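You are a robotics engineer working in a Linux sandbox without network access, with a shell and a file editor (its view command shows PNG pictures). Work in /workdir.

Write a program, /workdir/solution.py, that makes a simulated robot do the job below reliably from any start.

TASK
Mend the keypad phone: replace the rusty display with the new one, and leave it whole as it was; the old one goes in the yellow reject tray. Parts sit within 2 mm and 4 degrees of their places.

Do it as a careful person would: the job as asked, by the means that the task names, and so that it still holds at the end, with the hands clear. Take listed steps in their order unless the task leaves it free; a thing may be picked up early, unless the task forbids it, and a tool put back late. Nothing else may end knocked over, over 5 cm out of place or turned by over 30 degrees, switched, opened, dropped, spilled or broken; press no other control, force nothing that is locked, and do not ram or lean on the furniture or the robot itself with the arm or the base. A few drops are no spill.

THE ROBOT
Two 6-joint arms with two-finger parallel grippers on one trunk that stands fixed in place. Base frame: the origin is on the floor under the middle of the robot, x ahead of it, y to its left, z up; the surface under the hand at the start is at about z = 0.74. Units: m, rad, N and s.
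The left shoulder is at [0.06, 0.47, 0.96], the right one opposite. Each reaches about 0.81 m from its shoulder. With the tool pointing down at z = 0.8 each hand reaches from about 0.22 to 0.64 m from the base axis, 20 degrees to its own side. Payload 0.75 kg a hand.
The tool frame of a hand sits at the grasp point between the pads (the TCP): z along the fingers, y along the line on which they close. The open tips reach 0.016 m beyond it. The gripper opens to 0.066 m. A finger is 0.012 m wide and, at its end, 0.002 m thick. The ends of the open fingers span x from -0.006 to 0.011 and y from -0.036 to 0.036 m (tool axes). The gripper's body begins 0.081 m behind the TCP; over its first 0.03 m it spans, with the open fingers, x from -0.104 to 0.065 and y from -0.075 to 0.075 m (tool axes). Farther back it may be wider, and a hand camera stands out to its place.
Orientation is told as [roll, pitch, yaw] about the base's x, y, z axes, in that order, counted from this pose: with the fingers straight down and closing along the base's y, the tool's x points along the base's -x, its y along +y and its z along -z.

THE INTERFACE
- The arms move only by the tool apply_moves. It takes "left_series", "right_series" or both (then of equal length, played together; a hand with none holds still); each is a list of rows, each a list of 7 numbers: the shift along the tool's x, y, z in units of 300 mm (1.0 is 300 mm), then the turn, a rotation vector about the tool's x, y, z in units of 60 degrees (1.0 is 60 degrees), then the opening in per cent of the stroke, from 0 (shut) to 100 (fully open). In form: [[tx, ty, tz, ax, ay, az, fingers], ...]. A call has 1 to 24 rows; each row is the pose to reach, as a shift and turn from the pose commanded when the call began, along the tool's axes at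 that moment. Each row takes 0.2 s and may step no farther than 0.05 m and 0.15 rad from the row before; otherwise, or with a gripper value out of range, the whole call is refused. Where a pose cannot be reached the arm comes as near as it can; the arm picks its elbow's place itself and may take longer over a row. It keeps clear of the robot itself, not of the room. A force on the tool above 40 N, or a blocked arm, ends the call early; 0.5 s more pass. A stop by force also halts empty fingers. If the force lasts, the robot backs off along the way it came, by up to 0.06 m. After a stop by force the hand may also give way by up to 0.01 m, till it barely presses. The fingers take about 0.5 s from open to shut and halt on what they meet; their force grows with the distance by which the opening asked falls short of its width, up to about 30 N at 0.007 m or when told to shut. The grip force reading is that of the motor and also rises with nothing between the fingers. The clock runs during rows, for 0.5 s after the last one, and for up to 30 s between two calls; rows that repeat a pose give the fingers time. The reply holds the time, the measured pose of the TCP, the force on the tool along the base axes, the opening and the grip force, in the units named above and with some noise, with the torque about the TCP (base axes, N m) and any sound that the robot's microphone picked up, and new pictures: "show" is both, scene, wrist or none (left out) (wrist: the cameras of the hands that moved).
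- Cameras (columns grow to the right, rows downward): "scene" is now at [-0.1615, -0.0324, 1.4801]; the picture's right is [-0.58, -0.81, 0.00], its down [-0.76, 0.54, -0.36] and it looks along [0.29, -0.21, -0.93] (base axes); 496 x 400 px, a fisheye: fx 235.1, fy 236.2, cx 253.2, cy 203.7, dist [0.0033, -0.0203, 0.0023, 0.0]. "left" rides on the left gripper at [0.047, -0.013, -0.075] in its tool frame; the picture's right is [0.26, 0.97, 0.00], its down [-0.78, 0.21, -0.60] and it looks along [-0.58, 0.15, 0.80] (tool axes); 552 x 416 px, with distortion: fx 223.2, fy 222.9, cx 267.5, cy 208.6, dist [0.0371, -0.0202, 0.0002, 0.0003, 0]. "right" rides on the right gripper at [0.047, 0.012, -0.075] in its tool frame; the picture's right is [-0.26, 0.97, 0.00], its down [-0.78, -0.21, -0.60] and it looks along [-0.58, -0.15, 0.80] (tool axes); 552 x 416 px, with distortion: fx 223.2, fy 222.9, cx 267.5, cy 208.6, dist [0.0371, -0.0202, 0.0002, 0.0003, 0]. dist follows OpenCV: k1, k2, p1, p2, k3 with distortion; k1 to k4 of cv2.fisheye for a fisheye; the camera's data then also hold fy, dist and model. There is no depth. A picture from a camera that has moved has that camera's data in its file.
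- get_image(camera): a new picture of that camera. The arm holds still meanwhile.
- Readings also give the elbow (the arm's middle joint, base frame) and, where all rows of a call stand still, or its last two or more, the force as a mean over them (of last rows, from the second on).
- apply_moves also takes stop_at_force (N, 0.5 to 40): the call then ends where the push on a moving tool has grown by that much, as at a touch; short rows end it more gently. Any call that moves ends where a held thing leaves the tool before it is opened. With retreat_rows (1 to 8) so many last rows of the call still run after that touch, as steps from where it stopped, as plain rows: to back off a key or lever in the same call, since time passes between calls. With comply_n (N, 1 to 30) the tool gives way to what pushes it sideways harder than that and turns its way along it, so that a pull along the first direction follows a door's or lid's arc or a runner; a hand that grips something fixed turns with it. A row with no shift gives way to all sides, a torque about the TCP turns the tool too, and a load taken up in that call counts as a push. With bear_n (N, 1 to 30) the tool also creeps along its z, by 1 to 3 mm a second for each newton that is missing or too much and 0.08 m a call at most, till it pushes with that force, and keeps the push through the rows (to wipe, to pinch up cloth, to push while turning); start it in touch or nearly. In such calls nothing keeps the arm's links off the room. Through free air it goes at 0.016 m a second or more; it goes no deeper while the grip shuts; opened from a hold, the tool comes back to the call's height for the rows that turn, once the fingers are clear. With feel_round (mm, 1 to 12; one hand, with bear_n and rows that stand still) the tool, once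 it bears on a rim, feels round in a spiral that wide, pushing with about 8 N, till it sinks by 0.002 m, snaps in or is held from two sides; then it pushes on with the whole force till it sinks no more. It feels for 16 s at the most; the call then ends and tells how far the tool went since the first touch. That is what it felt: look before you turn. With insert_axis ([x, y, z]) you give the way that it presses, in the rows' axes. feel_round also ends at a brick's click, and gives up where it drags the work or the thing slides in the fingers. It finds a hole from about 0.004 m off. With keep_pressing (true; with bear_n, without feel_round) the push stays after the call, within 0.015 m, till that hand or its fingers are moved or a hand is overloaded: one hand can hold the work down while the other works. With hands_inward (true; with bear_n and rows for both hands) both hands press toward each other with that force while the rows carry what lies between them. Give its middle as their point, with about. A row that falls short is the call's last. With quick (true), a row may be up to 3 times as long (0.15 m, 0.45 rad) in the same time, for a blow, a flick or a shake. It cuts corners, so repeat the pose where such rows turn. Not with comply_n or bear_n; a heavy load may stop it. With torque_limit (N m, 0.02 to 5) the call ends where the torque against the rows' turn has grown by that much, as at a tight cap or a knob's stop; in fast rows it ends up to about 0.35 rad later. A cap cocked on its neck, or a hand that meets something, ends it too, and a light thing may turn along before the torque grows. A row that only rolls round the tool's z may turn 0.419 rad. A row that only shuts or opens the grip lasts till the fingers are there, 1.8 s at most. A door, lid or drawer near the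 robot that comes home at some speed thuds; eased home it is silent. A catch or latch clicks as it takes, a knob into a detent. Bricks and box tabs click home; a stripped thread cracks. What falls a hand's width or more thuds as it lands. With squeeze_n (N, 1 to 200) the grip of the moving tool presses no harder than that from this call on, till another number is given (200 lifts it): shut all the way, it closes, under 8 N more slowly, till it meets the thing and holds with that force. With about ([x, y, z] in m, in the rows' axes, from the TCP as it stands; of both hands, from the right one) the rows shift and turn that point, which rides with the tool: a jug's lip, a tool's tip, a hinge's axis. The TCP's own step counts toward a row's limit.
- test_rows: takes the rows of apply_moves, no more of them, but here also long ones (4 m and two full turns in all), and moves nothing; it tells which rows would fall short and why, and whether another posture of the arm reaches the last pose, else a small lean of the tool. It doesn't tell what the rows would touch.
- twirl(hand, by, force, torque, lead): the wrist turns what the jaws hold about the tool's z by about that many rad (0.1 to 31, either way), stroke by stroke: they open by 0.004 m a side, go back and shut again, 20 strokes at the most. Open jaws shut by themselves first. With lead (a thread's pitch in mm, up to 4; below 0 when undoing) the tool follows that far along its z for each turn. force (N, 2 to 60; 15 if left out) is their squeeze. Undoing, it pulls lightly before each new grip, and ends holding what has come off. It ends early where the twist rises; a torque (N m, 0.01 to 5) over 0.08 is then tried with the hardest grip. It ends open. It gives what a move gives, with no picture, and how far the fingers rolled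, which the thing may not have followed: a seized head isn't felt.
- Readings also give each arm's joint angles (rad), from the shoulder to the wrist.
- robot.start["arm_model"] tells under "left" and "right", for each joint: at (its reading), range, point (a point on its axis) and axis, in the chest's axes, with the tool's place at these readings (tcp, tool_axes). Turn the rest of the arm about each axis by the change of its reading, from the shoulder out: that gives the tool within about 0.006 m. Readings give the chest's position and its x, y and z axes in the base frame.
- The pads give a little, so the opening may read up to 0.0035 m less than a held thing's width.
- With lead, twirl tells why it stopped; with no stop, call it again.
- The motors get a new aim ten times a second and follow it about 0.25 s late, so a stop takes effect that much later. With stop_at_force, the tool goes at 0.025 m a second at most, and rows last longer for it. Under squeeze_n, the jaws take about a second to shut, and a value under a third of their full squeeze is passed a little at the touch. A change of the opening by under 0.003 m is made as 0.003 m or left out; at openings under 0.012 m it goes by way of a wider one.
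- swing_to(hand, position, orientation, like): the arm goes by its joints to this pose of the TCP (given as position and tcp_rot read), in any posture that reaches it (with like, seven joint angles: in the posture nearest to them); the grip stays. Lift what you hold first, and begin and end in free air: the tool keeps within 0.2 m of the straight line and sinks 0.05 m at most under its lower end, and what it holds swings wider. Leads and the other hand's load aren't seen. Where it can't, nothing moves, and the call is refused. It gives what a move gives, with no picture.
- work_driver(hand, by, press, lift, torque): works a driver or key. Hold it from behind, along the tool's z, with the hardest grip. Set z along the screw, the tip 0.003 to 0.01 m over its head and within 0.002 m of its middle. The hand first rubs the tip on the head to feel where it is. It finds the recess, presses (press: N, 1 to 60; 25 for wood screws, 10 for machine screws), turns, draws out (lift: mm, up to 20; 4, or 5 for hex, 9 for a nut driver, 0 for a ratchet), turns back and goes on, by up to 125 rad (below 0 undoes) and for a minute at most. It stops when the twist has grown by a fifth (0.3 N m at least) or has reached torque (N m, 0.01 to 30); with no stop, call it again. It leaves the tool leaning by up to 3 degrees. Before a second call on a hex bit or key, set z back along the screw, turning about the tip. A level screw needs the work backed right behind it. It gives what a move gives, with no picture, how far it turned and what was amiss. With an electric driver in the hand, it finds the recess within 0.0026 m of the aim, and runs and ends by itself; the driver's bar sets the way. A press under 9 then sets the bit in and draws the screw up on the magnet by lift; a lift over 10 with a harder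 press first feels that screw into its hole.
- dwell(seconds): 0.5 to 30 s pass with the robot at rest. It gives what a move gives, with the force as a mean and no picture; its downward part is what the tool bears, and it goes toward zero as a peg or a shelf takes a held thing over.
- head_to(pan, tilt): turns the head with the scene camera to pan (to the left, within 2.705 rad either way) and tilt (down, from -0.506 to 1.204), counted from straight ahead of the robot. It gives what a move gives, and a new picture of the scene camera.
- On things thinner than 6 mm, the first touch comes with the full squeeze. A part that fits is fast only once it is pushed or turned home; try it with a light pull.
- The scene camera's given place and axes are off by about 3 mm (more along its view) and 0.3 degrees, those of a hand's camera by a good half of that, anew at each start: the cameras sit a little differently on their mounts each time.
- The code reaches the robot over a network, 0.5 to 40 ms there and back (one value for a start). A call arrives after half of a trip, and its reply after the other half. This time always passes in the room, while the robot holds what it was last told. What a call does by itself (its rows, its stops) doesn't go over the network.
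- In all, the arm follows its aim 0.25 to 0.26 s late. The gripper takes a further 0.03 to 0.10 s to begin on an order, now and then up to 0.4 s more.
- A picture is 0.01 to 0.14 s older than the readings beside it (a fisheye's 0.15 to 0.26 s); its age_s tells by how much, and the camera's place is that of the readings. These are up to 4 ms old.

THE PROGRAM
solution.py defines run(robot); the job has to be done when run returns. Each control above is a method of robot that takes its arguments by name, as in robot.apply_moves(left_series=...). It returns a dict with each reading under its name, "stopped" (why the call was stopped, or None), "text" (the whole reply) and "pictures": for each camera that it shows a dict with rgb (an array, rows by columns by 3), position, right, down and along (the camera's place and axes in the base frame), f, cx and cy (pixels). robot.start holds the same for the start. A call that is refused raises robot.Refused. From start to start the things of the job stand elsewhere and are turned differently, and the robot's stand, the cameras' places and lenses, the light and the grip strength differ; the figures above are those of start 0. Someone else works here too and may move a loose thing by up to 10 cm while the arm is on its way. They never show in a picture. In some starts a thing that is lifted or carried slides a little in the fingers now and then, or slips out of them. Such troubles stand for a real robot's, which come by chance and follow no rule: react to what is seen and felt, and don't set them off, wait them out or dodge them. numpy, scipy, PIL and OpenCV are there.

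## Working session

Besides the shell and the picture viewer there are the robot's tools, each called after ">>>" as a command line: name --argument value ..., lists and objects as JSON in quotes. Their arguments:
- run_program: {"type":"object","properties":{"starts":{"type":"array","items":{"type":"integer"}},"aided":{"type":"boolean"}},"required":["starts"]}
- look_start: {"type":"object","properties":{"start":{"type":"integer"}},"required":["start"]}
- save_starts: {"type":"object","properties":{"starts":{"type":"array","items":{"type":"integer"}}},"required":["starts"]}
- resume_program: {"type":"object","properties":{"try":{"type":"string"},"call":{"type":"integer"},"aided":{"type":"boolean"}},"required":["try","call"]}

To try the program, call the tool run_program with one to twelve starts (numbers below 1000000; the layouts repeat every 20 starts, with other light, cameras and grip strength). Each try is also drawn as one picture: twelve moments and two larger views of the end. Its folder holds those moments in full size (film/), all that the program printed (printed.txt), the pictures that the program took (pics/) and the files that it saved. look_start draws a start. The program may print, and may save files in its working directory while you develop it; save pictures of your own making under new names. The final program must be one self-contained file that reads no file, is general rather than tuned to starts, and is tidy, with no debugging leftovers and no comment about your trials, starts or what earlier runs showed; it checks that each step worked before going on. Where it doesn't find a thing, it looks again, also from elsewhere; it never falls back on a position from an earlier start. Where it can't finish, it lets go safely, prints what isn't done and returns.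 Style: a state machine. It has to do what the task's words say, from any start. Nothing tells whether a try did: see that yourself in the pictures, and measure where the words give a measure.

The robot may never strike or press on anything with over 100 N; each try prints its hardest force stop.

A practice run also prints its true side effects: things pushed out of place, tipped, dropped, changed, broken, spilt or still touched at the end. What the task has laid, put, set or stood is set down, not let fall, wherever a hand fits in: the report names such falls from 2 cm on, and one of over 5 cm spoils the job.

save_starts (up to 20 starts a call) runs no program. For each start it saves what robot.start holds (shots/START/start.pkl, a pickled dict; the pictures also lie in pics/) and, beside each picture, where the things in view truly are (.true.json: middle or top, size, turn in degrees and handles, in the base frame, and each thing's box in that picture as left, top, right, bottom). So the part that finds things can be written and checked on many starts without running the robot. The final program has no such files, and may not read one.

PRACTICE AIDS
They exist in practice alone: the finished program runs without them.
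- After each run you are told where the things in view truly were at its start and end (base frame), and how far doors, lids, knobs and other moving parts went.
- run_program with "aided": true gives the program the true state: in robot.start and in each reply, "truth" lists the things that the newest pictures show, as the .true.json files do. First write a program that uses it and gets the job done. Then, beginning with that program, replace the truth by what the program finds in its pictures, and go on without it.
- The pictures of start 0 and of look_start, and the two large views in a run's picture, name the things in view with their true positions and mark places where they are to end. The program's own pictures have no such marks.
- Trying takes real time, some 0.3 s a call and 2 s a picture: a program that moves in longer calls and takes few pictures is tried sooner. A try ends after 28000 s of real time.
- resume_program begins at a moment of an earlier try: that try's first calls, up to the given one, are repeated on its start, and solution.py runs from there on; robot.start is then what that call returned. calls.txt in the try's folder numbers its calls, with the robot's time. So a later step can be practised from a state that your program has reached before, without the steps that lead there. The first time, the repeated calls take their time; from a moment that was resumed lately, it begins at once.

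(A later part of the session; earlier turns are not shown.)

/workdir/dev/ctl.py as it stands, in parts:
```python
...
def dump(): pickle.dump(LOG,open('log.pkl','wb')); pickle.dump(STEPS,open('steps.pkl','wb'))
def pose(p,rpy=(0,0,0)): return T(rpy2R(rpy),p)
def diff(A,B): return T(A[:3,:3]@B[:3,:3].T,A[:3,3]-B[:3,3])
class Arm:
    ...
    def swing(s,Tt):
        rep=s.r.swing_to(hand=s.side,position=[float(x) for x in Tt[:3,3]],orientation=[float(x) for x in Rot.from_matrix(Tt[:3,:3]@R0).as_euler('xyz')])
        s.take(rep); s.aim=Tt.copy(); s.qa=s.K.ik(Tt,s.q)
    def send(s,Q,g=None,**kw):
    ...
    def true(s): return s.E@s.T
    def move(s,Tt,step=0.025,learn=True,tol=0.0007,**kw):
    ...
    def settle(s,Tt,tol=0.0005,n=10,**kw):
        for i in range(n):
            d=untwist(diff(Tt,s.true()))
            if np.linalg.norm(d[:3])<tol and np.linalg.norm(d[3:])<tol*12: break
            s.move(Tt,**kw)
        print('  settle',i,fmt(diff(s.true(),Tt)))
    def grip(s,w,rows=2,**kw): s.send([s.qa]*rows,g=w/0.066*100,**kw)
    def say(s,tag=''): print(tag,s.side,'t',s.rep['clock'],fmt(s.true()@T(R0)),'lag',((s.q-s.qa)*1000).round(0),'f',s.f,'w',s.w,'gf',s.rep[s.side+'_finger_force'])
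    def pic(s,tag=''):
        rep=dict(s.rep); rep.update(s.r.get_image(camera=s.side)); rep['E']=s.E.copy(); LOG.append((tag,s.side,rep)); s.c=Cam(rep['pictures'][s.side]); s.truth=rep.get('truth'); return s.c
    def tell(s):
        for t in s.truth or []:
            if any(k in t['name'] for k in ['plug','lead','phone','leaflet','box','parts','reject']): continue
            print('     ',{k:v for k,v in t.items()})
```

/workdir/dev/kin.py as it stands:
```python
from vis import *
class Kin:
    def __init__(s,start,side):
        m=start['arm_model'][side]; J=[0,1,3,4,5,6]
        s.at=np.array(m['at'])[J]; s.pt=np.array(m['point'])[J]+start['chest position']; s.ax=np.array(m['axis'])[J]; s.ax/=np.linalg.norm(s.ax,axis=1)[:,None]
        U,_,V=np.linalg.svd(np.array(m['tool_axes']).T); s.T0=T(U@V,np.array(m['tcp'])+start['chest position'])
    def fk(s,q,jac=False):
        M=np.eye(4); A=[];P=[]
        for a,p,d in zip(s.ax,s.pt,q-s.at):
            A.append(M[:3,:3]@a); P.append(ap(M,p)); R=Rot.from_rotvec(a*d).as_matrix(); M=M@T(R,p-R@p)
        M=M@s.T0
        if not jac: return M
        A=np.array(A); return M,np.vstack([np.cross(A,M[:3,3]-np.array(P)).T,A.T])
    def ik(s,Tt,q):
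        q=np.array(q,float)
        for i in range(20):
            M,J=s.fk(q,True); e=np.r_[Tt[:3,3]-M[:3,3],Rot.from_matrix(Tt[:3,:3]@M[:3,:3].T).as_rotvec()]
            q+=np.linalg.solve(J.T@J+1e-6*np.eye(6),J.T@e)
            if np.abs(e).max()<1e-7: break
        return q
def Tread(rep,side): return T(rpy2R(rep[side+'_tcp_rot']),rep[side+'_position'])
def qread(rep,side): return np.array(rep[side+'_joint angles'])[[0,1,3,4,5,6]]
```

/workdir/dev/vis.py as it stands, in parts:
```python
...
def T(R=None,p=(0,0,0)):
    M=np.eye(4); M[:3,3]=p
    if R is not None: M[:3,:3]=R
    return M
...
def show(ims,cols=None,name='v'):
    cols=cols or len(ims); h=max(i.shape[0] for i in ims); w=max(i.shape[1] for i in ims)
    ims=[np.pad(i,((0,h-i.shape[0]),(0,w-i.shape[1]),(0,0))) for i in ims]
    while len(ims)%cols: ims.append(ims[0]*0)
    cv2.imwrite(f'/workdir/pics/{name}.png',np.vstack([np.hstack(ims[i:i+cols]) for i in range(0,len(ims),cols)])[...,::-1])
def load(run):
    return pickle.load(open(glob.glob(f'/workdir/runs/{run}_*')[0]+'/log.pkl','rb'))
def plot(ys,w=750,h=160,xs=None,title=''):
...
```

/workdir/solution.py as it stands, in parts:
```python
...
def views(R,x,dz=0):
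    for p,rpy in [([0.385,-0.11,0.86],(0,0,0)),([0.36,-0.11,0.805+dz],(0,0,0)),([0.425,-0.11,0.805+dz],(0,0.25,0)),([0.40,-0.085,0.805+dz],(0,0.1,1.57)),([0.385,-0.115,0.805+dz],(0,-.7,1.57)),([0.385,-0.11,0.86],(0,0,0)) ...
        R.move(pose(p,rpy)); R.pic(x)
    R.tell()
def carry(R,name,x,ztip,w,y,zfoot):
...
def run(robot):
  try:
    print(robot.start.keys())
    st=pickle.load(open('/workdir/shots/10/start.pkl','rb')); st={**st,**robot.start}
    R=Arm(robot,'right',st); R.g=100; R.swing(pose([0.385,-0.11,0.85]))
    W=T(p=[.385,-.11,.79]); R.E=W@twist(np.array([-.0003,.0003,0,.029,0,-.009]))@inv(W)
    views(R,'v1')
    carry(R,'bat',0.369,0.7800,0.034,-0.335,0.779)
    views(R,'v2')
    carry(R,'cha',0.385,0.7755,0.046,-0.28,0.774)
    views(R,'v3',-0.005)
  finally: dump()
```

```bash
cd /workdir; grep -v "'name'" runs/009_start10/printed.txt | cut -c1-170; grep "phone" runs/009_start10/printed.txt; python3 - <<'E'
import sys; sys.path.insert(0,'/workdir/dev')
from vis import *
L=load('009'); print([l[0] for l in L]); print([t for t in L[-1][2]['truth'] if t['name']=='phone board'])
I=[i for i,l in enumerate(L) if l[0] in('bat_b','bat_c','bat_d','cha_b','cha_c','cha_d')]
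I+=[i for i,l in enumerate(L) if l[0]=='v2'][1:4]+[i for i,l in enumerate(L) if l[0]=='v3'][1:4]
show([L[i][2]['pictures']['right']['rgb'][:270] for i in I],3)
E
```

```text
dict_keys(['stopped', 'text', 'clock', 'left_position', 'left_tcp_rot', 'left_force', 'left_wrist_torque', 'left_width', 'left_finger_force', 'left_joint angles', 'left_e
  settle 9 [0.99 -0.44 0.38 | -0.00 -0.12 -0.12]
  settle 4 [0.51 1.14 0.83 | 0.17 -0.12 -0.00]
at right t 81.2 [369.51 -108.86 796.83 | 0.17 -0.12 -0.00] lag [-5. 34. 13.  5.  2. -3.] f [-0.4 -0.7 -2.2] w 0.048 gf 0.0
shut right t 82.3 [370.01 -108.59 797.83 | 0.06 -0.41 0.16] lag [-3. 33. 11. -1.  3. -1.] f [ 0.6 -0.1  0. ] w 0.0327 gf 33.3
 right t 83.1 [369.81 -108.63 799.13 | -0.06 -0.41 0.16] lag [-2. 38. 12. -3. -2.  1.] f [-1.7  0.6 -2.2] w 0.0327 gf 33.2
 right t 83.8 [370.31 -108.77 803.63 | 0.00 -0.30 0.16] lag [-4. 38. 11.  0.  0. -2.] f [-0.1  0.2 -2.2] w 0.0327 gf 32.7
 right t 84.5 [369.91 -109.05 806.62 | -0.11 -0.30 0.16] lag [-3. 39. 13. -2. -1. -0.] f [ 0.2 -0.1 -2.4] w 0.0327 gf 32.6
 right t 85.3 [369.81 -109.38 811.22 | -0.11 -0.30 0.16] lag [-3. 37. 15. -2. -1. -0.] f [-0.9  0.8 -1.9] w 0.0327 gf 33.2
  settle 1 [0.07 -0.34 -0.48 | -0.06 -0.29 -0.12]
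down right t 92.9 [354.57 -334.57 770.67 | -0.17 0.10 0.18] lag [-2.  6. -2.  2.  5.  2.] f [ 0.6 -0.2  1.1] w 0.0327 gf 32.9
  settle 9 [-1.09 0.97 0.22 | -0.11 -0.01 0.17]
  settle 2 [0.30 0.05 0.19 | 0.06 0.11 -0.05]
at right t 122.6 [385.30 -109.95 791.69 | 0.06 0.11 -0.05] lag [ 2. 11. -5. -0.  7. -4.] f [0.8 0.3 0.5] w 0.0597 gf 0.1
shut right t 124.3 [385.70 -109.64 790.90 | 0.29 -0.12 -0.23] lag [ 2. 11. -1. -0. -2. -1.] f [0.2 0.9 7.4] w 0.045 gf 33.1
 right t 125.1 [385.70 -109.64 791.00 | 0.29 -0.12 -0.23] lag [  2.  18.   1.  -0. -11.  -1.] f [3.7 4.1 4.1] w 0.045 gf 33.5
 right t 125.8 [385.40 -110.04 791.09 | 0.17 -0.00 -0.17] lag [  2.  25.   2.  -0. -17.  -2.] f [ 5.2  6.6 -1.1] w 0.045 gf 33.2
 right t 126.5 [385.39 -110.46 791.78 | 0.06 -0.00 -0.23] lag [  2.  31.   4.  -2. -23.   0.] f [ 5.7  6.5 -3.8] w 0.045 gf 32.6
 right t 127.3 [383.07 -113.51 794.29 | -0.63 0.69 -0.32] lag [  1.  32.   7.  -1. -11.   0.] f [ 2.5  3.  -1.4] w 0.045 gf 32.9
 right t 128.0 [382.46 -114.19 797.07 | -0.80 0.81 -0.37] lag [  2.  33.   9.  -1. -11.   2.] f [ 2.   2.1 -2.9] w 0.045 gf 32.4
 right t 128.7 [382.05 -114.87 800.15 | -0.91 0.92 -0.37] lag [  1.  34.  12.  -1. -11.   1.] f [ 1.9  2.5 -1.9] w 0.045 gf 32.9
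 right t 129.5 [381.75 -115.59 804.43 | -1.03 0.92 -0.37] lag [  1.  32.  14.  -3. -10.   2.] f [ 1.8  1.6 -3.5] w 0.045 gf 32.8
  settle 1 [0.36 -0.10 0.65 | -0.06 -0.13 0.11]
down right t 136.6 [353.76 -279.88 768.65 | 0.29 -0.02 0.40] lag [-5.  2.  3.  4. -2. -9.] f [-0.6 -0.1  0.8] w 0.045 gf 33.0
['v1', 'v1', 'v1', 'v1', 'v1', 'v1', 'bat_a', 'bat_b', 'bat_c', 'bat_d', 'bat_e', 'bat_e', 'bat_f', 'bat_g', 'bat_h', 'v2', 'v2', 'v2', 'v2', 'v2', 'v2', 'cha_a', 'cha_b', 'cha_c', 'cha_d', 'cha_e', 'cha_e', 'cha_f', 'cha_g', 'cha_h', 'v3', 'v3', 'v3', 'v3', 'v3', 'v3']
[{'name': 'phone board', 'centre': [0.385, -0.11, 0.775], 'size': [0.042, 0.108, 0.003], 'yaw': -90.0, 'tilt': 0, 'foot_top_z': [0.773, 0.776]}]
```

View /workdir/pics/v.png

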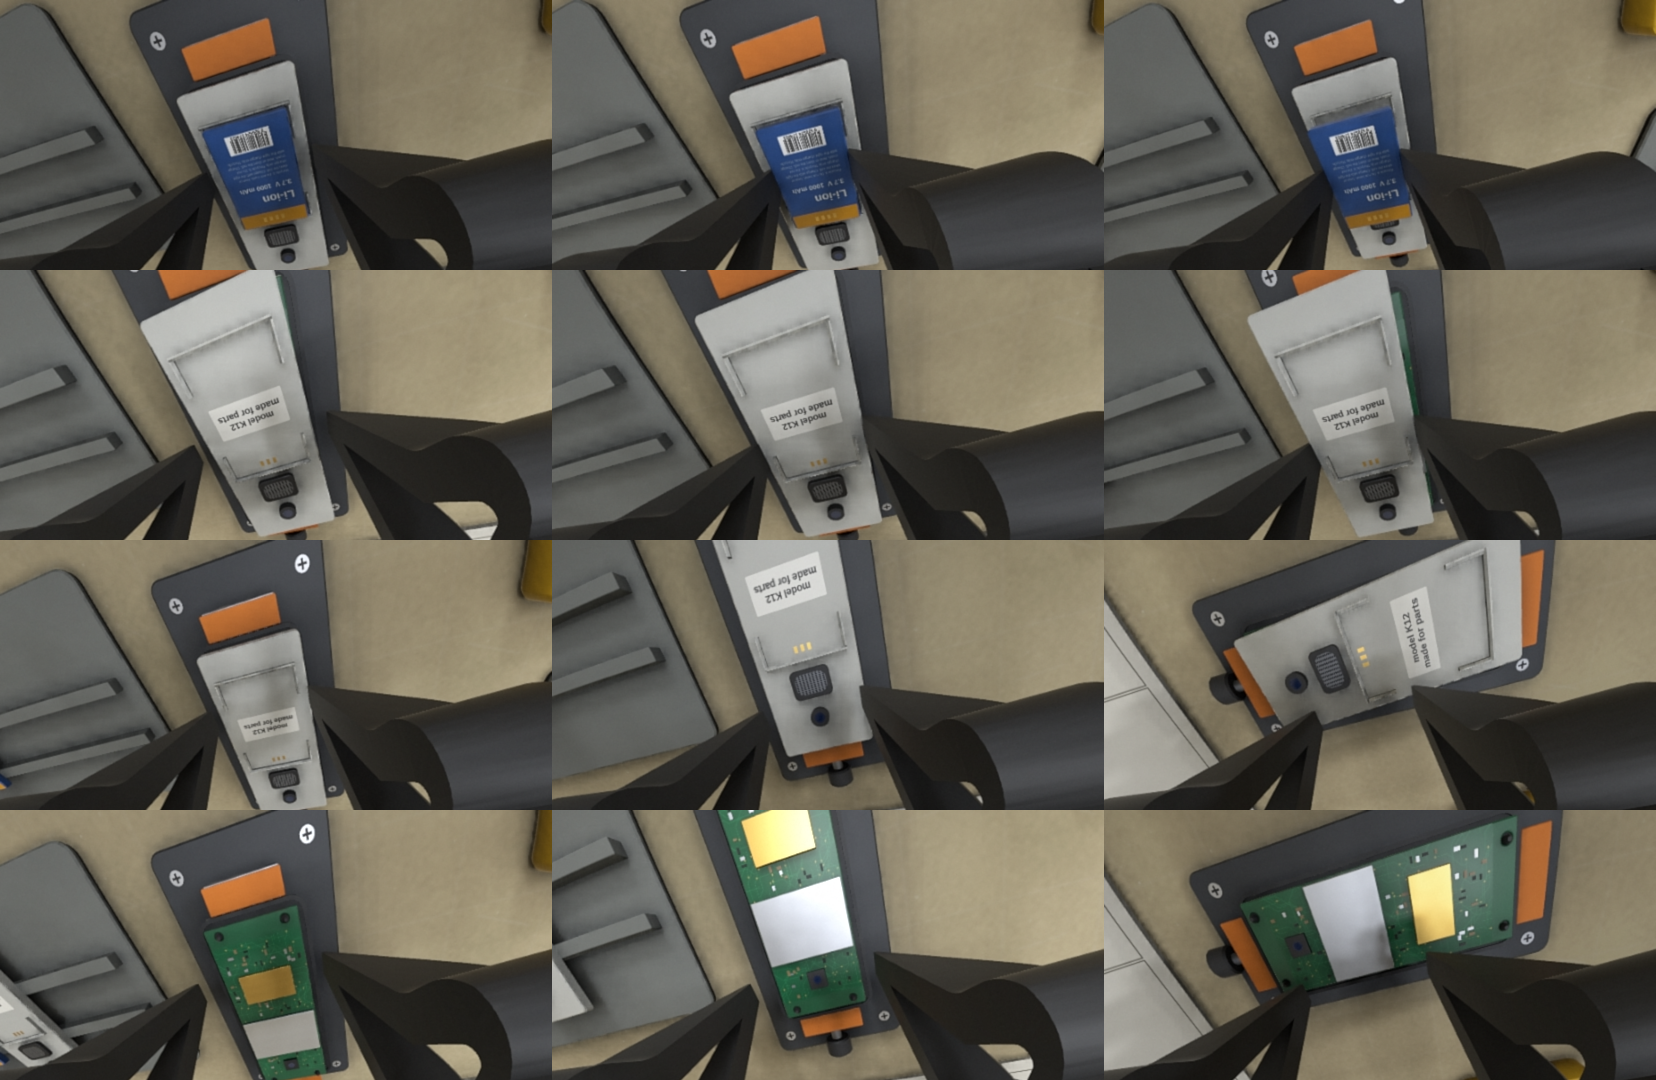

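```bash
cd /workdir; python3 - <<'E'
import sys; sys.path.insert(0,'/workdir/dev')
from vis import *
L=load('009')
I=[[i for i,l in enumerate(L) if l[0]==k][4] for k in ('v2','v3')]
g=lambda im:(255*(im/255.)**0.6).astype(np.uint8)
show([cv2.resize(g(L[i][2]['pictures']['right']['rgb'][:190,40:500]),None,fx=3,fy=3,interpolation=cv2.INTER_CUBIC) for i in I],1)
E
```

```text
(no output)
```

View /workdir/pics/v.png

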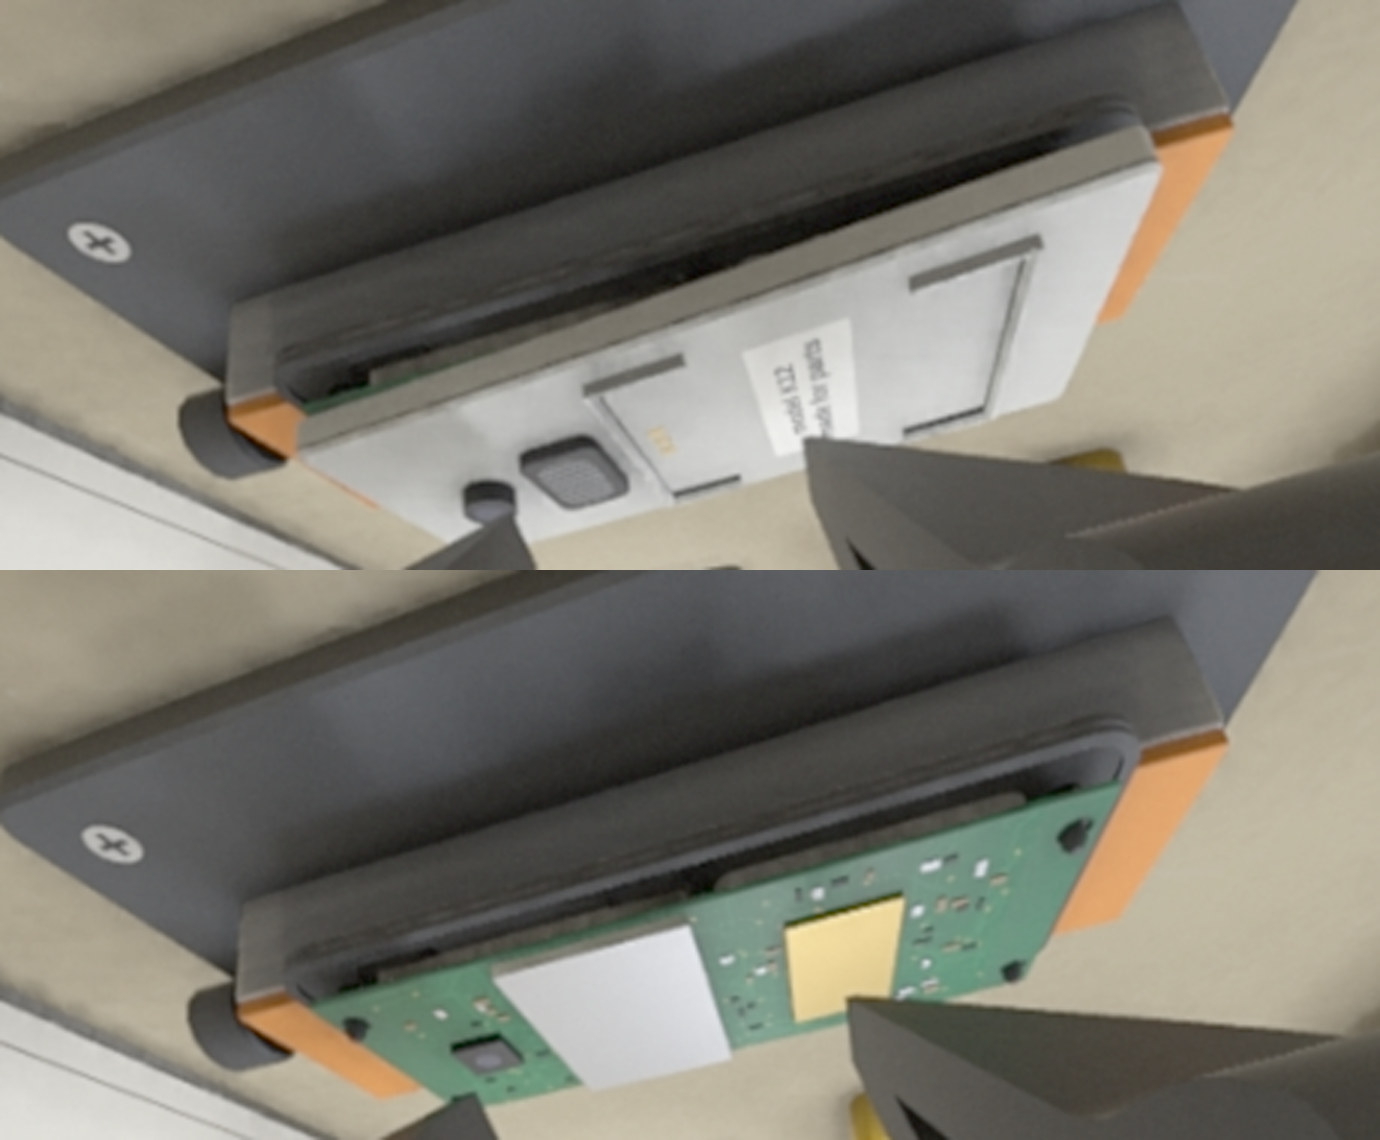

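```bash
cd /workdir; tail -2 runs/009_start10/calls.txt; python3 - <<'E'
s=open('solution.py').read()
a=s.index("    views(R,'v1')"); b=s.index("  finally")
s=s[:a]+"""    carry(R,'pcb',0.397,0.7708,0.042,-0.225,0.773)
    views(R,'v4',-0.008)
    R.move(pose([0.406,-0.11,0.81])); R.settle(pose([0.406,-0.11,0.797]))
    x=0.406; ztip=0.7705
    R.grip(0.052); R.move(pose([x,-0.11,ztip+0.019]),step=.004); R.settle(pose([x,-0.11,ztip+0.016]),n=5); R.say('at'); R.pic('dis_b')
    R.grip(0); R.say('shut'); R.pic('dis_c'); z0=R.true()[2,3]
    for z in range(20):
        R.send([R.K.ik(T(p=[0,0,.004])@R.aim,R.qa)]); R.say()
        if R.true()[2,3]>z0+0.012: break
    R.pic('dis_d'); R.tell()
    R.move(pose([x,-0.11,0.85])); R.pic('dis_e')
    R.move(pose([0.30,0.0,0.84])); R.pic('dis_e')
    R.settle(pose([0.30,0,0.77]),tol=.001)
    for z in np.arange(0.766,0.752,-0.003):
        R.move(pose([0.30,0,z]),learn=False); R.say()
    R.pic('dis_f'); R.grip(0.05); R.pic('dis_g'); R.move(pose([0.30,0,0.80])); R.pic('dis_h'); R.tell()
    R.grip(0.066)
    views(R,'v5',-0.01)
"""+s[b:]
s=s.replace("    print(robot.start.keys())\n","")
open('solution.py','w').write(s)
E
sed -i "s/\['plug','lead','phone','leaflet'/['plug','lead',' phone','shell','leaflet'/; s/print('     ',{k:v for k,v in t.items()})/print('     #',t['name'],t['centre'],t['yaw'],t['tilt'],t['foot_top_z'])/" dev/ctl.py
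```

```text
179 154.1 s apply_moves
180 154.1 s get_image
```

>>> resume_program --try "009_start10" --call 179 --aided true

```text
start 10: the program ran to its end; ended at 237 s after 102 calls; force stops 0; side effects: none; picture: runs/010_start10/film.png
truly, at the start (base frame, m): new display middle [0.443, 0.103, 0.757], turned -95.0 degrees; front shell middle [0.385, -0.11, 0.771], turned -90.0 degrees; battery cover middle [0.385, -0.11, 0.778], turned -90.0 degrees; rejects top [0.305, 0.08, 0.744], turned -87.0 degrees; yellow reject tray middle [0.305, 0.08, 0.751], turned -87.0 degrees; parts board middle [0.443, 0.103, 0.747], turned -94.0 degrees; parts board middle [0.355, -0.31, 0.747], turned -90.0 degrees; leaflet middle [0.61, -0.123, 0.873], turned -90.0 degrees; yellow small plug middle [0.431, 0.354, 0.744], turned -90.0 degrees; yellow lead middle [0.289, 0.375, 0.742]; orange keypad phone middle [0.546, 0.328, 0.772], turned -90.0 degrees; yellow wide plug middle [0.431, 0.396, 0.744], turned -90.0 degrees; purple phone middle [0.567, 0.416, 0.772], turned -90.0 degrees
truly, at the end (base frame, m): new display middle [0.443, 0.103, 0.757], turned -95.0 degrees; phone board middle [0.346, -0.227, 0.757], turned -90.0 degrees; blue battery middle [0.356, -0.336, 0.758], turned -91.0 degrees; front shell middle [0.376, -0.097, 0.773], turned -84.0 degrees; inner chassis middle [0.354, -0.282, 0.76], turned -89.0 degrees; battery cover middle [0.359, -0.4, 0.763], turned -90.0 degrees; rusty display middle [0.301, -0.001, 0.742], turned -90.0 degrees; rejects top [0.307, 0.091, 0.744], turned -88.0 degrees; leaflet middle [0.61, -0.123, 0.873], turned -90.0 degrees; parts board middle [0.355, -0.31, 0.747], turned -90.0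 degrees; yellow reject tray middle [0.307, 0.091, 0.751], turned -88.0 degrees; parts board middle [0.443, 0.103, 0.747], turned -94.0 degrees; yellow lead middle [0.289, 0.375, 0.742]; yellow small plug middle [0.431, 0.354, 0.744], turned -90.0 degrees; yellow wide plug middle [0.431, 0.396, 0.744], turned -90.0 degrees; brown pin plug middle [0.435, 0.472, 0.744], turned -90.0 degrees
 2.7  2.5 -0.6] w 0.0369 gf 33.3
 right t 206.9 [405.81 -109.02 787.52 | 0.17 -0.13 0.11] lag [-4. 38.  0.  3. -4. -2.] f [ 2.6  2.7 -1.2] w 0.0369 gf 33.0
 right t 207.6 [405.41 -109.23 791.62 | 0.17 -0.13 0.23] lag [-3. 37.  3.  3. -6. -3.] f [ 2.1  3.2 -1.7] w 0.0369 gf 33.0
 right t 208.4 [404.19 -110.87 793.37 | -0.11 0.16 0.18] lag [-4. 38.  9.  4. -6. -3.] f [ 1.   0.5 -0.9] w 0.0369 gf 33.5
 right t 209.1 [404.19 -111.00 797.87 | -0.11 0.16 0.18] lag [-4. 37. 10.  4. -5. -3.] f [ 1.3  0.4 -2. ] w 0.0369 gf 33.0
 right t 209.8 [403.18 -112.06 800.24 | -0.34 0.39 0.18] lag [-4. 38. 13.  4. -4. -3.] f [ 0.2  0.1 -2.3] w 0.0369 gf 32.8
     # new display [0.443, 0.103, 0.757] -95.0 0 [0.755, 0.759]
     # phone board [0.346, -0.227, 0.757] -90.0 0 [0.755, 0.758]
     # blue battery [0.356, -0.336, 0.758] -91.0 0 [0.755, 0.76]
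     # inner chassis [0.354, -0.282, 0.76] -89.0 0 [0.755, 0.765]
     # battery cover [0.359, -0.4, 0.763] -90.0 0 [0.755, 0.771]
     # rusty display [0.403, -0.112, 0.785] -90.0 1 [0.783, 0.787]
  settle 2 [0.19 0.50 -0.22 | -0.23 0.11 -0.11]
 right t 215.6 [299.89 1.11 765.99 | 0.34 -0.18 0.17] lag [-4.  5.  0.  3. -2. -1.] f [ 0.2 -0.4  1. ] w 0.0369 gf 32.4
 right t 216.3 [300.88 0.50 762.67 | -0.17 -0.12 -0.00] lag [ 4. 12.  7. -0.  4.  1.] f [-2.7 -3.4  0.5] w 0.0369 gf 33.1
 right t 217.1 [301.08 0.55 760.87 | 0.46 -0.01 -0.00] lag [ 1.  4.  0.  0. -1. -3.] f [ 0.2  1.2 11.7] w 0.0369 gf 32.7
 right t 217.8 [301.19 0.94 760.99 | 0.29 -0.00 -0.11] lag [-7.  1. 12.  6.  4. -2.] f [-3.2 -6.1  5.5] w 0.0369 gf 33.3
 right t 218.5 [301.49 1.35 760.80 | 0.57 -0.29 -0.06] lag [-6. -7. -1.  4.  7. -1.] f [ 0.1 -1.7 17.8] w 0.0369 gf 33.4
     # new display [0.443, 0.103, 0.757] -95.0 0 [0.755, 0.759]
     # phone board [0.346, -0.227, 0.757] -90.0 0 [0.755, 0.758]
     # blue battery [0.356, -0.336, 0.758] -91.0 0 [0.755, 0.76]
     # inner chassis [0.354, -0.282, 0.76] -89.0 0 [0.755, 0.765]
     # battery cover [0.359, -0.4, 0.763] -90.0 0 [0.755, 0.771]
     # rusty display [0.301, -0.001, 0.742] -90.0 0 [0.74, 0.744]
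  !! None ['heard: pop']
     # new display [0.443, 0.103, 0.757] -95.0 0 [0.755, 0.759]
     # phone board [0.346, -0.227, 0.757] -90.0 0 [0.755, 0.758]
     # blue battery [0.356, -0.336, 0.758] -91.0 0 [0.755, 0.76]
     # inner chassis [0.354, -0.282, 0.76] -89.0 0 [0.755, 0.765]
     # battery cover [0.359, -0.4, 0.763] -90.0 0 [0.755, 0.771]
     # rusty display [0.301, -0.001, 0.742] -90.0 0 [0.74, 0.744]
```

```bash
cd /workdir; grep -v "#" runs/010_start10/printed.txt | cut -c1-170; grep "board\|rusty" runs/010_start10/printed.txt; python3 - <<'E'
import sys; sys.path.insert(0,'/workdir/dev')
from vis import *
L=load('010'); print([l[0] for l in L])
I=[i for i,l in enumerate(L) if l[0] in('pcb_c','pcb_d','pcb_h','dis_c','dis_d','dis_h')]
I+=[i for i,l in enumerate(L) if l[0]=='v4'][2:5]+[i for i,l in enumerate(L) if l[0]=='v5'][2:5]
show([L[i][2]['pictures']['right']['rgb'][:270] for i in I],3)
E
```

```text
  settle 4 [0.40 -0.12 0.19 | 0.06 0.10 0.12]
  settle 4 [-0.91 -0.49 -0.62 | -0.06 0.11 0.06]
at right t 164.4 [396.09 -110.49 786.18 | -0.06 0.11 0.06] lag [ 4. 33.  4. -2. -7. -0.] f [ 2.7  2.8 -1.8] w 0.0558 gf 0.1
shut right t 166.1 [395.20 -109.80 786.90 | 0.17 0.16 0.00] lag [ 5. 30.  7.  2. -9. -0.] f [ 5.4  5.2 -0.1] w 0.0408 gf 32.8
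 right t 166.9 [394.09 -111.09 790.16 | -0.11 0.39 0.01] lag [ 5. 30. 10.  2. -6.  0.] f [ 0.3  0.4 -1.4] w 0.0408 gf 32.9
 right t 167.6 [392.88 -112.42 791.52 | -0.63 0.90 0.15] lag [ 5. 37.  8.  2.  3. -2.] f [-0.6  0.1 -1.5] w 0.0408 gf 32.3
 right t 168.4 [392.77 -112.81 794.61 | -0.74 0.97 0.03] lag [ 5. 38.  8.  2.  3. -0.] f [ 0.  -0.4 -2.6] w 0.0408 gf 32.8
 right t 169.1 [393.77 -113.12 798.21 | -0.63 0.91 0.03] lag [ 3. 39.  9.  2. -0. -2.] f [ 1.9  0.4 -2.4] w 0.0408 gf 33.5
 right t 169.8 [393.77 -113.40 801.00 | -0.74 0.97 0.03] lag [ 3. 41.  9.  2. -0. -2.] f [ 0.4 -0.4 -2.7] w 0.0408 gf 33.3
  settle 5 [-0.04 0.43 0.26 | 0.17 -0.29 -0.01]
down right t 179.6 [355.66 -224.90 766.15 | -0.06 0.11 -0.11] lag [-4.  5. -3.  4.  4. -1.] f [ 0.8 -0.2  1.3] w 0.0408 gf 33.1
  settle 3 [0.10 -0.10 0.19 | -0.06 -0.01 0.11]
  settle 4 [-0.30 0.32 -0.40 | 0.06 0.10 0.17]
at right t 205.0 [405.70 -109.68 786.10 | 0.06 0.10 0.17] lag [-5. 35. -3.  5.  6. -5.] f [ 2.2  2.2 -1.3] w 0.0519 gf 0.1
shut right t 206.2 [405.80 -109.48 786.11 | 0.06 -0.01 0.11] lag [-4. 35. -2.  4.  5. -3.] f [ 2.7  2.5 -0.6] w 0.0369 gf 33.3
 right t 206.9 [405.81 -109.02 787.52 | 0.17 -0.13 0.11] lag [-4. 38.  0.  3. -4. -2.] f [ 2.6  2.7 -1.2] w 0.0369 gf 33.0
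 right t 207.6 [405.41 -109.23 791.62 | 0.17 -0.13 0.23] lag [-3. 37.  3.  3. -6. -3.] f [ 2.1  3.2 -1.7] w 0.0369 gf 33.0
 right t 208.4 [404.19 -110.87 793.37 | -0.11 0.16 0.18] lag [-4. 38.  9.  4. -6. -3.] f [ 1.   0.5 -0.9] w 0.0369 gf 33.5
 right t 209.1 [404.19 -111.00 797.87 | -0.11 0.16 0.18] lag [-4. 37. 10.  4. -5. -3.] f [ 1.3  0.4 -2. ] w 0.0369 gf 33.0
 right t 209.8 [403.18 -112.06 800.24 | -0.34 0.39 0.18] lag [-4. 38. 13.  4. -4. -3.] f [ 0.2  0.1 -2.3] w 0.0369 gf 32.8
  settle 2 [0.19 0.50 -0.22 | -0.23 0.11 -0.11]
 right t 215.6 [299.89 1.11 765.99 | 0.34 -0.18 0.17] lag [-4.  5.  0.  3. -2. -1.] f [ 0.2 -0.4  1. ] w 0.0369 gf 32.4
 right t 216.3 [300.88 0.50 762.67 | -0.17 -0.12 -0.00] lag [ 4. 12.  7. -0.  4.  1.] f [-2.7 -3.4  0.5] w 0.0369 gf 33.1
 right t 217.1 [301.08 0.55 760.87 | 0.46 -0.01 -0.00] lag [ 1.  4.  0.  0. -1. -3.] f [ 0.2  1.2 11.7] w 0.0369 gf 32.7
 right t 217.8 [301.19 0.94 760.99 | 0.29 -0.00 -0.11] lag [-7.  1. 12.  6.  4. -2.] f [-3.2 -6.1  5.5] w 0.0369 gf 33.3
 right t 218.5 [301.49 1.35 760.80 | 0.57 -0.29 -0.06] lag [-6. -7. -1.  4.  7. -1.] f [ 0.1 -1.7 17.8] w 0.0369 gf 33.4
  !! None ['heard: pop']
     # phone board [0.383, -0.114, 0.79] -90.0 1 [0.787, 0.792]
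     # rusty display [0.406, -0.11, 0.771] -90.0 0 [0.769, 0.773]
     # phone board [0.346, -0.227, 0.757] -90.0 0 [0.755, 0.758]
     # rusty display [0.406, -0.11, 0.771] -90.0 0 [0.769, 0.773]
     # phone board [0.346, -0.227, 0.757] -90.0 0 [0.755, 0.758]
     # rusty display [0.406, -0.11, 0.771] -90.0 0 [0.769, 0.773]
     # phone board [0.346, -0.227, 0.757] -90.0 0 [0.755, 0.758]
     # rusty display [0.403, -0.112, 0.785] -90.0 1 [0.783, 0.787]
     # phone board [0.346, -0.227, 0.757] -90.0 0 [0.755, 0.758]
     # rusty display [0.301, -0.001, 0.742] -90.0 0 [0.74, 0.744]
     # phone board [0.346, -0.227, 0.757] -90.0 0 [0.755, 0.758]
     # rusty display [0.301, -0.001, 0.742] -90.0 0 [0.74, 0.744]
['pcb_a', 'pcb_b', 'pcb_c', 'pcb_d', 'pcb_e', 'pcb_e', 'pcb_f', 'pcb_g', 'pcb_h', 'v4', 'v4', 'v4', 'v4', 'v4', 'v4', 'dis_b', 'dis_c', 'dis_d', 'dis_e', 'dis_e', 'dis_f', 'dis_g', 'dis_h', 'v5', 'v5', 'v5', 'v5', 'v5', 'v5']
```

View /workdir/pics/v.png

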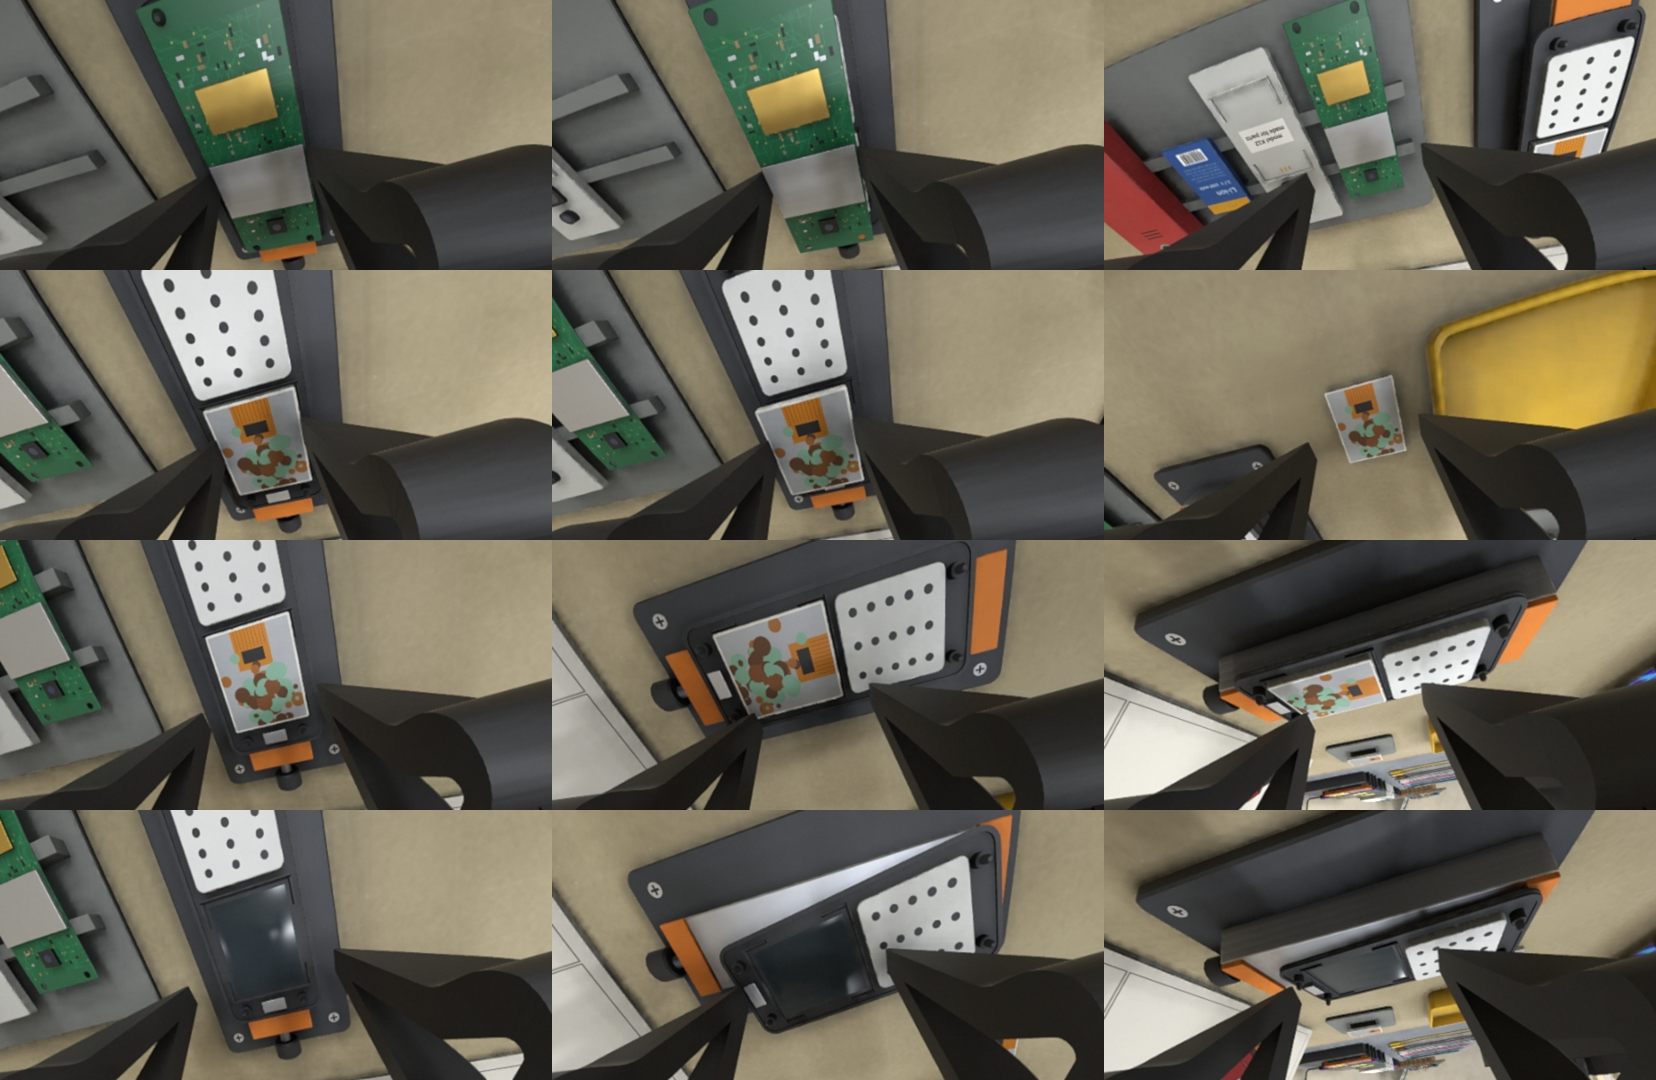

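```bash
cd /workdir; cat > /tmp/a.py <<'E'
import sys; sys.path.insert(0,'/workdir/dev')
from kin import *
st=pickle.load(open('shots/10/start.pkl','rb')); K=Kin(st,'right')
L=[l for l in load('007') if l[0]=='s']
Q=np.array([qread(l[3],'right') for l in L]); Q2=np.array([K.ik(Tread(l[3],'right'),q) for l,q in zip(L,Q)]); C=np.array([K.ik(T(l[2],l[1]),q) for l,q in zip(L,Q)])
np.set_printoptions(precision=1,linewidth=250)
for j,a,b in [(5,100,125),(3,60,82),(4,40,62),(2,0,22),(1,0,22),(0,0,22)]:
    print('joint',j); print(' dC',np.diff(C[a:b,j])*1000); print(' dQ',np.diff(Q[a:b,j])*1000); print(' dQ2',np.diff(Q2[a:b,j])*1000); print(' lag',(Q-C)[a+1:b,j]*1000)
print([l[3]['clock'] for l in L[100:112]])
S=sum([pickle.load(open(f'runs/{r}_start10/steps.pkl','rb')) for r in ('008','009','010')],[])
ims=[]
for j in range(6):
    X=np.array([((s[3][-1]-s[1])[j],(s[4]-s[1])[j]) for s in S if len(s[3])==1])*1000
    X=X[(np.abs(X[:,0])<60)&(np.abs(X[:,1])<25)]
    ims.append(plot([X[:,1]],500,300,xs=X[:,0],title=f'j{j} move vs aim-q0  x {X[:,0].min():.0f}..{X[:,0].max():.0f}'))
show(ims,3)
E
python3 /tmp/a.py
```

```text
joint 5
 dC [-8. -8. -8. -8. -8.  8.  8.  8.  8.  8.  8.  8.  8.  8.  8. -8. -8. -8. -8. -8.  0. -0.  0.  0.]
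 dQ [  0.  -9.  -4. -15.  -6.   0.   7.  13.   7.   5.   7.  12.   7.   5.  11.  -4.  -2. -15.  -7.  -7.   0.   0.   0.   0.]
 dQ2 [  1.1  -7.9  -3.6 -15.6  -4.3  -0.1   4.4  13.5   5.4   5.9   8.   11.7   6.8   4.7   9.8  -2.9  -1.  -15.4  -6.7  -8.    0.   -0.8   0.    0. ]
 lag [ 7.7  6.7 10.7  3.7  5.7 -2.3 -3.3  1.7  0.7 -2.3 -3.3  0.7 -0.3 -3.3 -0.3  3.7  9.7  2.7  3.7  4.7  4.7  4.7  4.7  4.7]
joint 3
 dC [ 6.2  6.2  6.3  6.4  6.5 -6.5 -6.4 -6.3 -6.2 -6.2 -6.1 -6.  -5.9 -5.8 -5.8  5.8  5.8  5.9  6.   6.1  6.4]
 dQ [  7.   2.   8.   2.   7.   2.  -5.  -7.  -7.  -6.  -6.   0. -11.  -5.  -5.   0.   1.  11.   2.   1.  11.]
 dQ2 [ 7.7  1.7  9.2  0.8  8.7  0.8 -6.4 -7.  -4.9 -5.4 -6.9 -1.6 -9.1 -5.8 -4.6  0.8  0.7  9.9  1.6  1.4 11.6]
 lag [ 0.1 -4.2 -2.5 -6.9 -6.4  2.1  3.5  2.8  2.1  2.2  2.3  8.3  3.2  4.1  4.8 -0.9 -5.8 -0.7 -4.7 -9.8 -5.2]
joint 4
 dC [ 7.3  7.3  7.4  7.4  7.5 -7.5 -7.4 -7.4 -7.3 -7.3 -7.2 -7.2 -7.1 -7.1 -7.1  7.1  7.1  7.1  7.2  7.2 -8.9]
 dQ [  7.   7.   7.   9.   8.   0.  -7. -10.  -7.  -9.  -8.  -4.  -7.  -7.  -7.   0.   5.  11.   5.   5.   2.]
 dQ2 [  6.9   8.8   5.5   9.5   8.5   1.3 -10.4  -7.2  -9.2  -7.9  -7.4  -5.1  -5.4  -6.8  -7.3  -2.1   5.3  11.2   5.3   5.5  -0.2]
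 lag [-7.7 -8.  -8.4 -6.8 -6.3  1.2  1.6 -1.  -0.7 -2.5 -3.2 -0.   0.1  0.2  0.3 -6.8 -8.9 -5.  -7.2 -9.5  1.4]
joint 2
 dC [-8.  -8.1 -8.2 -8.2 -8.3  8.3  8.2  8.2  8.1  8.   7.9  7.9  7.8  7.7  7.7 -7.7 -7.7 -7.8 -7.9 -7.9 -8.5]
 dQ [ -7.  -6. -13.  -1. -14.   0.   0.   7.   7.  10.   7.   9.   1.  14.   7.   0.   0.  -3.  -4. -12.  -9.]
 dQ2 [ -8.7  -5.  -12.8  -0.3 -15.3  -0.8   0.1   7.8   8.7   8.1   9.1   7.    2.3  12.8   8.2  -0.1   1.1  -3.6  -4.2 -11.5  -9.6]
 lag [18.8 20.8 16.  23.2 17.6  9.2  1.  -0.2 -1.2  0.7 -0.2  0.9 -5.9  0.4 -0.3  7.4 15.1 19.9 23.8 19.7 19.2]
joint 1
 dC [ 4.4  4.4  4.4  4.5  4.5 -4.5 -4.5 -4.4 -4.4 -4.4 -4.3 -4.3 -4.3 -4.2 -4.2  4.2  4.2  4.3  4.3  4.3  4.6]
 dQ [ 5.  4.  7.  0.  7.  1.  0.  0.  0.  0. -1.  0.  0. -7. -4. -1.  0.  0.  0.  0.  0.]
 dQ2 [ 4.4  3.1  6.5 -0.   8.1  0.5  0.2  0.  -0.4  0.5 -1.8  0.7 -0.8 -6.2 -4.6 -0.2 -1.   0.1 -0.3  0.4  0.1]
 lag [ 3.2  2.8  5.4  0.9  3.4  8.9 13.4 17.8 22.2 26.6 29.9 34.2 38.4 35.6 35.8 30.6 26.4 22.2 17.9 13.6  8.9]
joint 0
 dC [-2.9 -2.9 -2.9 -2.9 -2.9  2.9  2.9  2.9  2.9  2.9  2.9  3.   3.   3.   3.  -3.  -3.  -3.  -3.  -2.9  2.8]
 dQ [ 0. -3. -2. -2. -3.  0.  0.  2.  1.  6.  1.  4.  3.  4.  2.  0.  0. -2. -4. -3.  0.]
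 dQ2 [ 0.1 -3.1 -2.  -3.  -2.8 -0.  -0.   2.4  0.8  4.9  2.6  2.6  3.2  3.9  1.7 -0.   0.2 -1.8 -3.1 -2.7 -0.2]
 lag [ 2.5  2.4  3.3  4.2  4.   1.2 -1.7 -2.6 -4.5 -1.4 -3.4 -2.3 -2.3 -1.3 -2.3  0.7  3.7  4.7  3.6  3.6  0.8]
[77.3, 78.1, 78.8, 79.6, 80.3, 81.0, 81.8, 82.5, 83.3, 84.0, 84.7, 85.5]
```

View /workdir/pics/v.png

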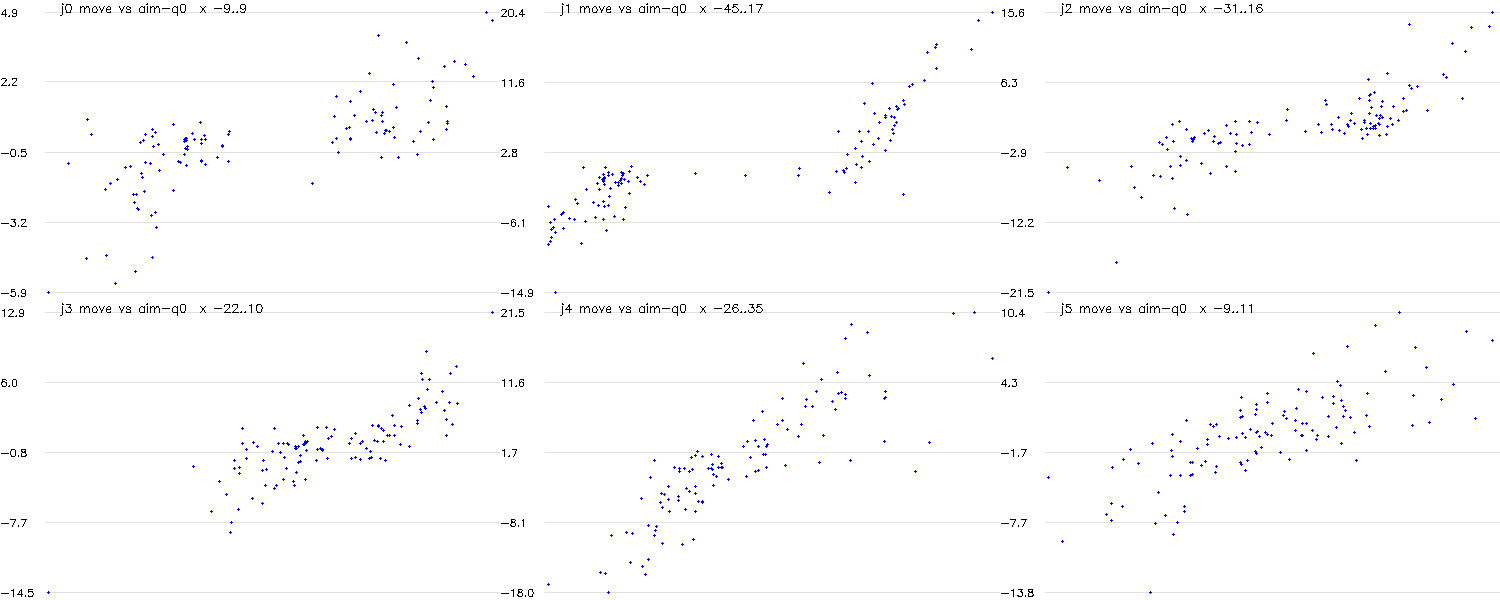

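```bash
cd /workdir; cat > solution.py <<'E'
import sys; sys.path.insert(0,'/workdir/dev')
from ctl import *
def run(robot):
  try:
    R=Arm(robot,'right'); L=Arm(robot,'left')
    L.swing(pose([0.3,0.3,1.0])); R.swing(pose([0.385,-0.11,0.88]))
    for d in ([1]*45+[-1]*45)*2:
        R.send([R.qa+d*np.array([1,2,1.6,1,1,1])*0.001])
    for d in ([1]*9+[-1]*9)*2:
        R.send([R.qa+k*d*np.array([1,2,1.6,1,1,1])*0.001 for k in range(1,6)])
  finally: dump()
E
```

```text
(no output)
```

>>> run_program --starts '[3]'

```text
start 3: the program ran to its end; ended at 191 s after 218 calls; force stops 0; side effects: none; picture: runs/011_start3/film.png
truly, at the start (base frame, m): new display middle [0.445, 0.033, 0.757], turned -121.0 degrees; front shell middle [0.385, -0.16, 0.771], turned -90.0 degrees; battery cover middle [0.385, -0.16, 0.778], turned -90.0 degrees; rejects top [0.305, 0.03, 0.744], turned -87.0 degrees; yellow reject tray middle [0.305, 0.03, 0.751], turned -87.0 degrees; parts board middle [0.445, 0.033, 0.747], turned -120.0 degrees; parts board middle [0.355, -0.36, 0.747], turned -90.0 degrees; leaflet middle [0.66, -0.118, 0.873], turned -83.0 degrees; yellow small plug middle [0.431, 0.304, 0.744], turned -90.0 degrees; orange keypad phone middle [0.546, 0.278, 0.772], turned -90.0 degrees; yellow lead middle [0.289, 0.325, 0.742]; yellow wide plug middle [0.431, 0.346, 0.744], turned -90.0 degrees; purple phone middle [0.567, 0.366, 0.772], turned -90.0 degrees
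truly, at the end (base frame, m): new display middle [0.445, 0.033, 0.757], turned -121.0 degrees; front shell middle [0.385, -0.16, 0.771], turned -90.0 degrees; battery cover middle [0.385, -0.16, 0.778], turned -90.0 degrees; rejects top [0.305, 0.03, 0.744], turned -87.0 degrees; yellow reject tray middle [0.305, 0.03, 0.751], turned -87.0 degrees; parts board middle [0.445, 0.033, 0.747], turned -120.0 degrees; yellow lead middle [0.289, 0.325, 0.742]; parts board middle [0.355, -0.36, 0.747], turned -90.0 degrees; leaflet middle [0.66, -0.118, 0.873], turned -83.0 degrees; yellow small plug middle [0.431, 0.304, 0.744], turned -90.0 degrees; yellow wide plug middle [0.431, 0.346, 0.744], turned -90.0 degrees; brown pin plug middle [0.435, 0.422, 0.744], turned -90.0 degrees; orange keypad phone middle [0.546, 0.278, 0.772], turned -90.0 degrees; purple phone middle [0.567, 0.366, 0.772], turned -90.0 degrees; green phone middle [0.564, 0.454, 0.772], turned -90.0 degrees
```

```bash
cd /workdir; cat > /tmp/a.py <<'E'
import sys; sys.path.insert(0,'/workdir/dev')
from kin import *
S=pickle.load(open('runs/011_start3/steps.pkl','rb'))
C=np.array([s[3][-1] for s in S])*1000; Q=np.array([s[5] for s in S])*1000
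show(sum([[plot([C[:,j],Q[:,j]]),plot([(Q-C)[:,j]])] for j in range(6)],[]),2)
E
python3 /tmp/a.py
```

```text
(no output)
```

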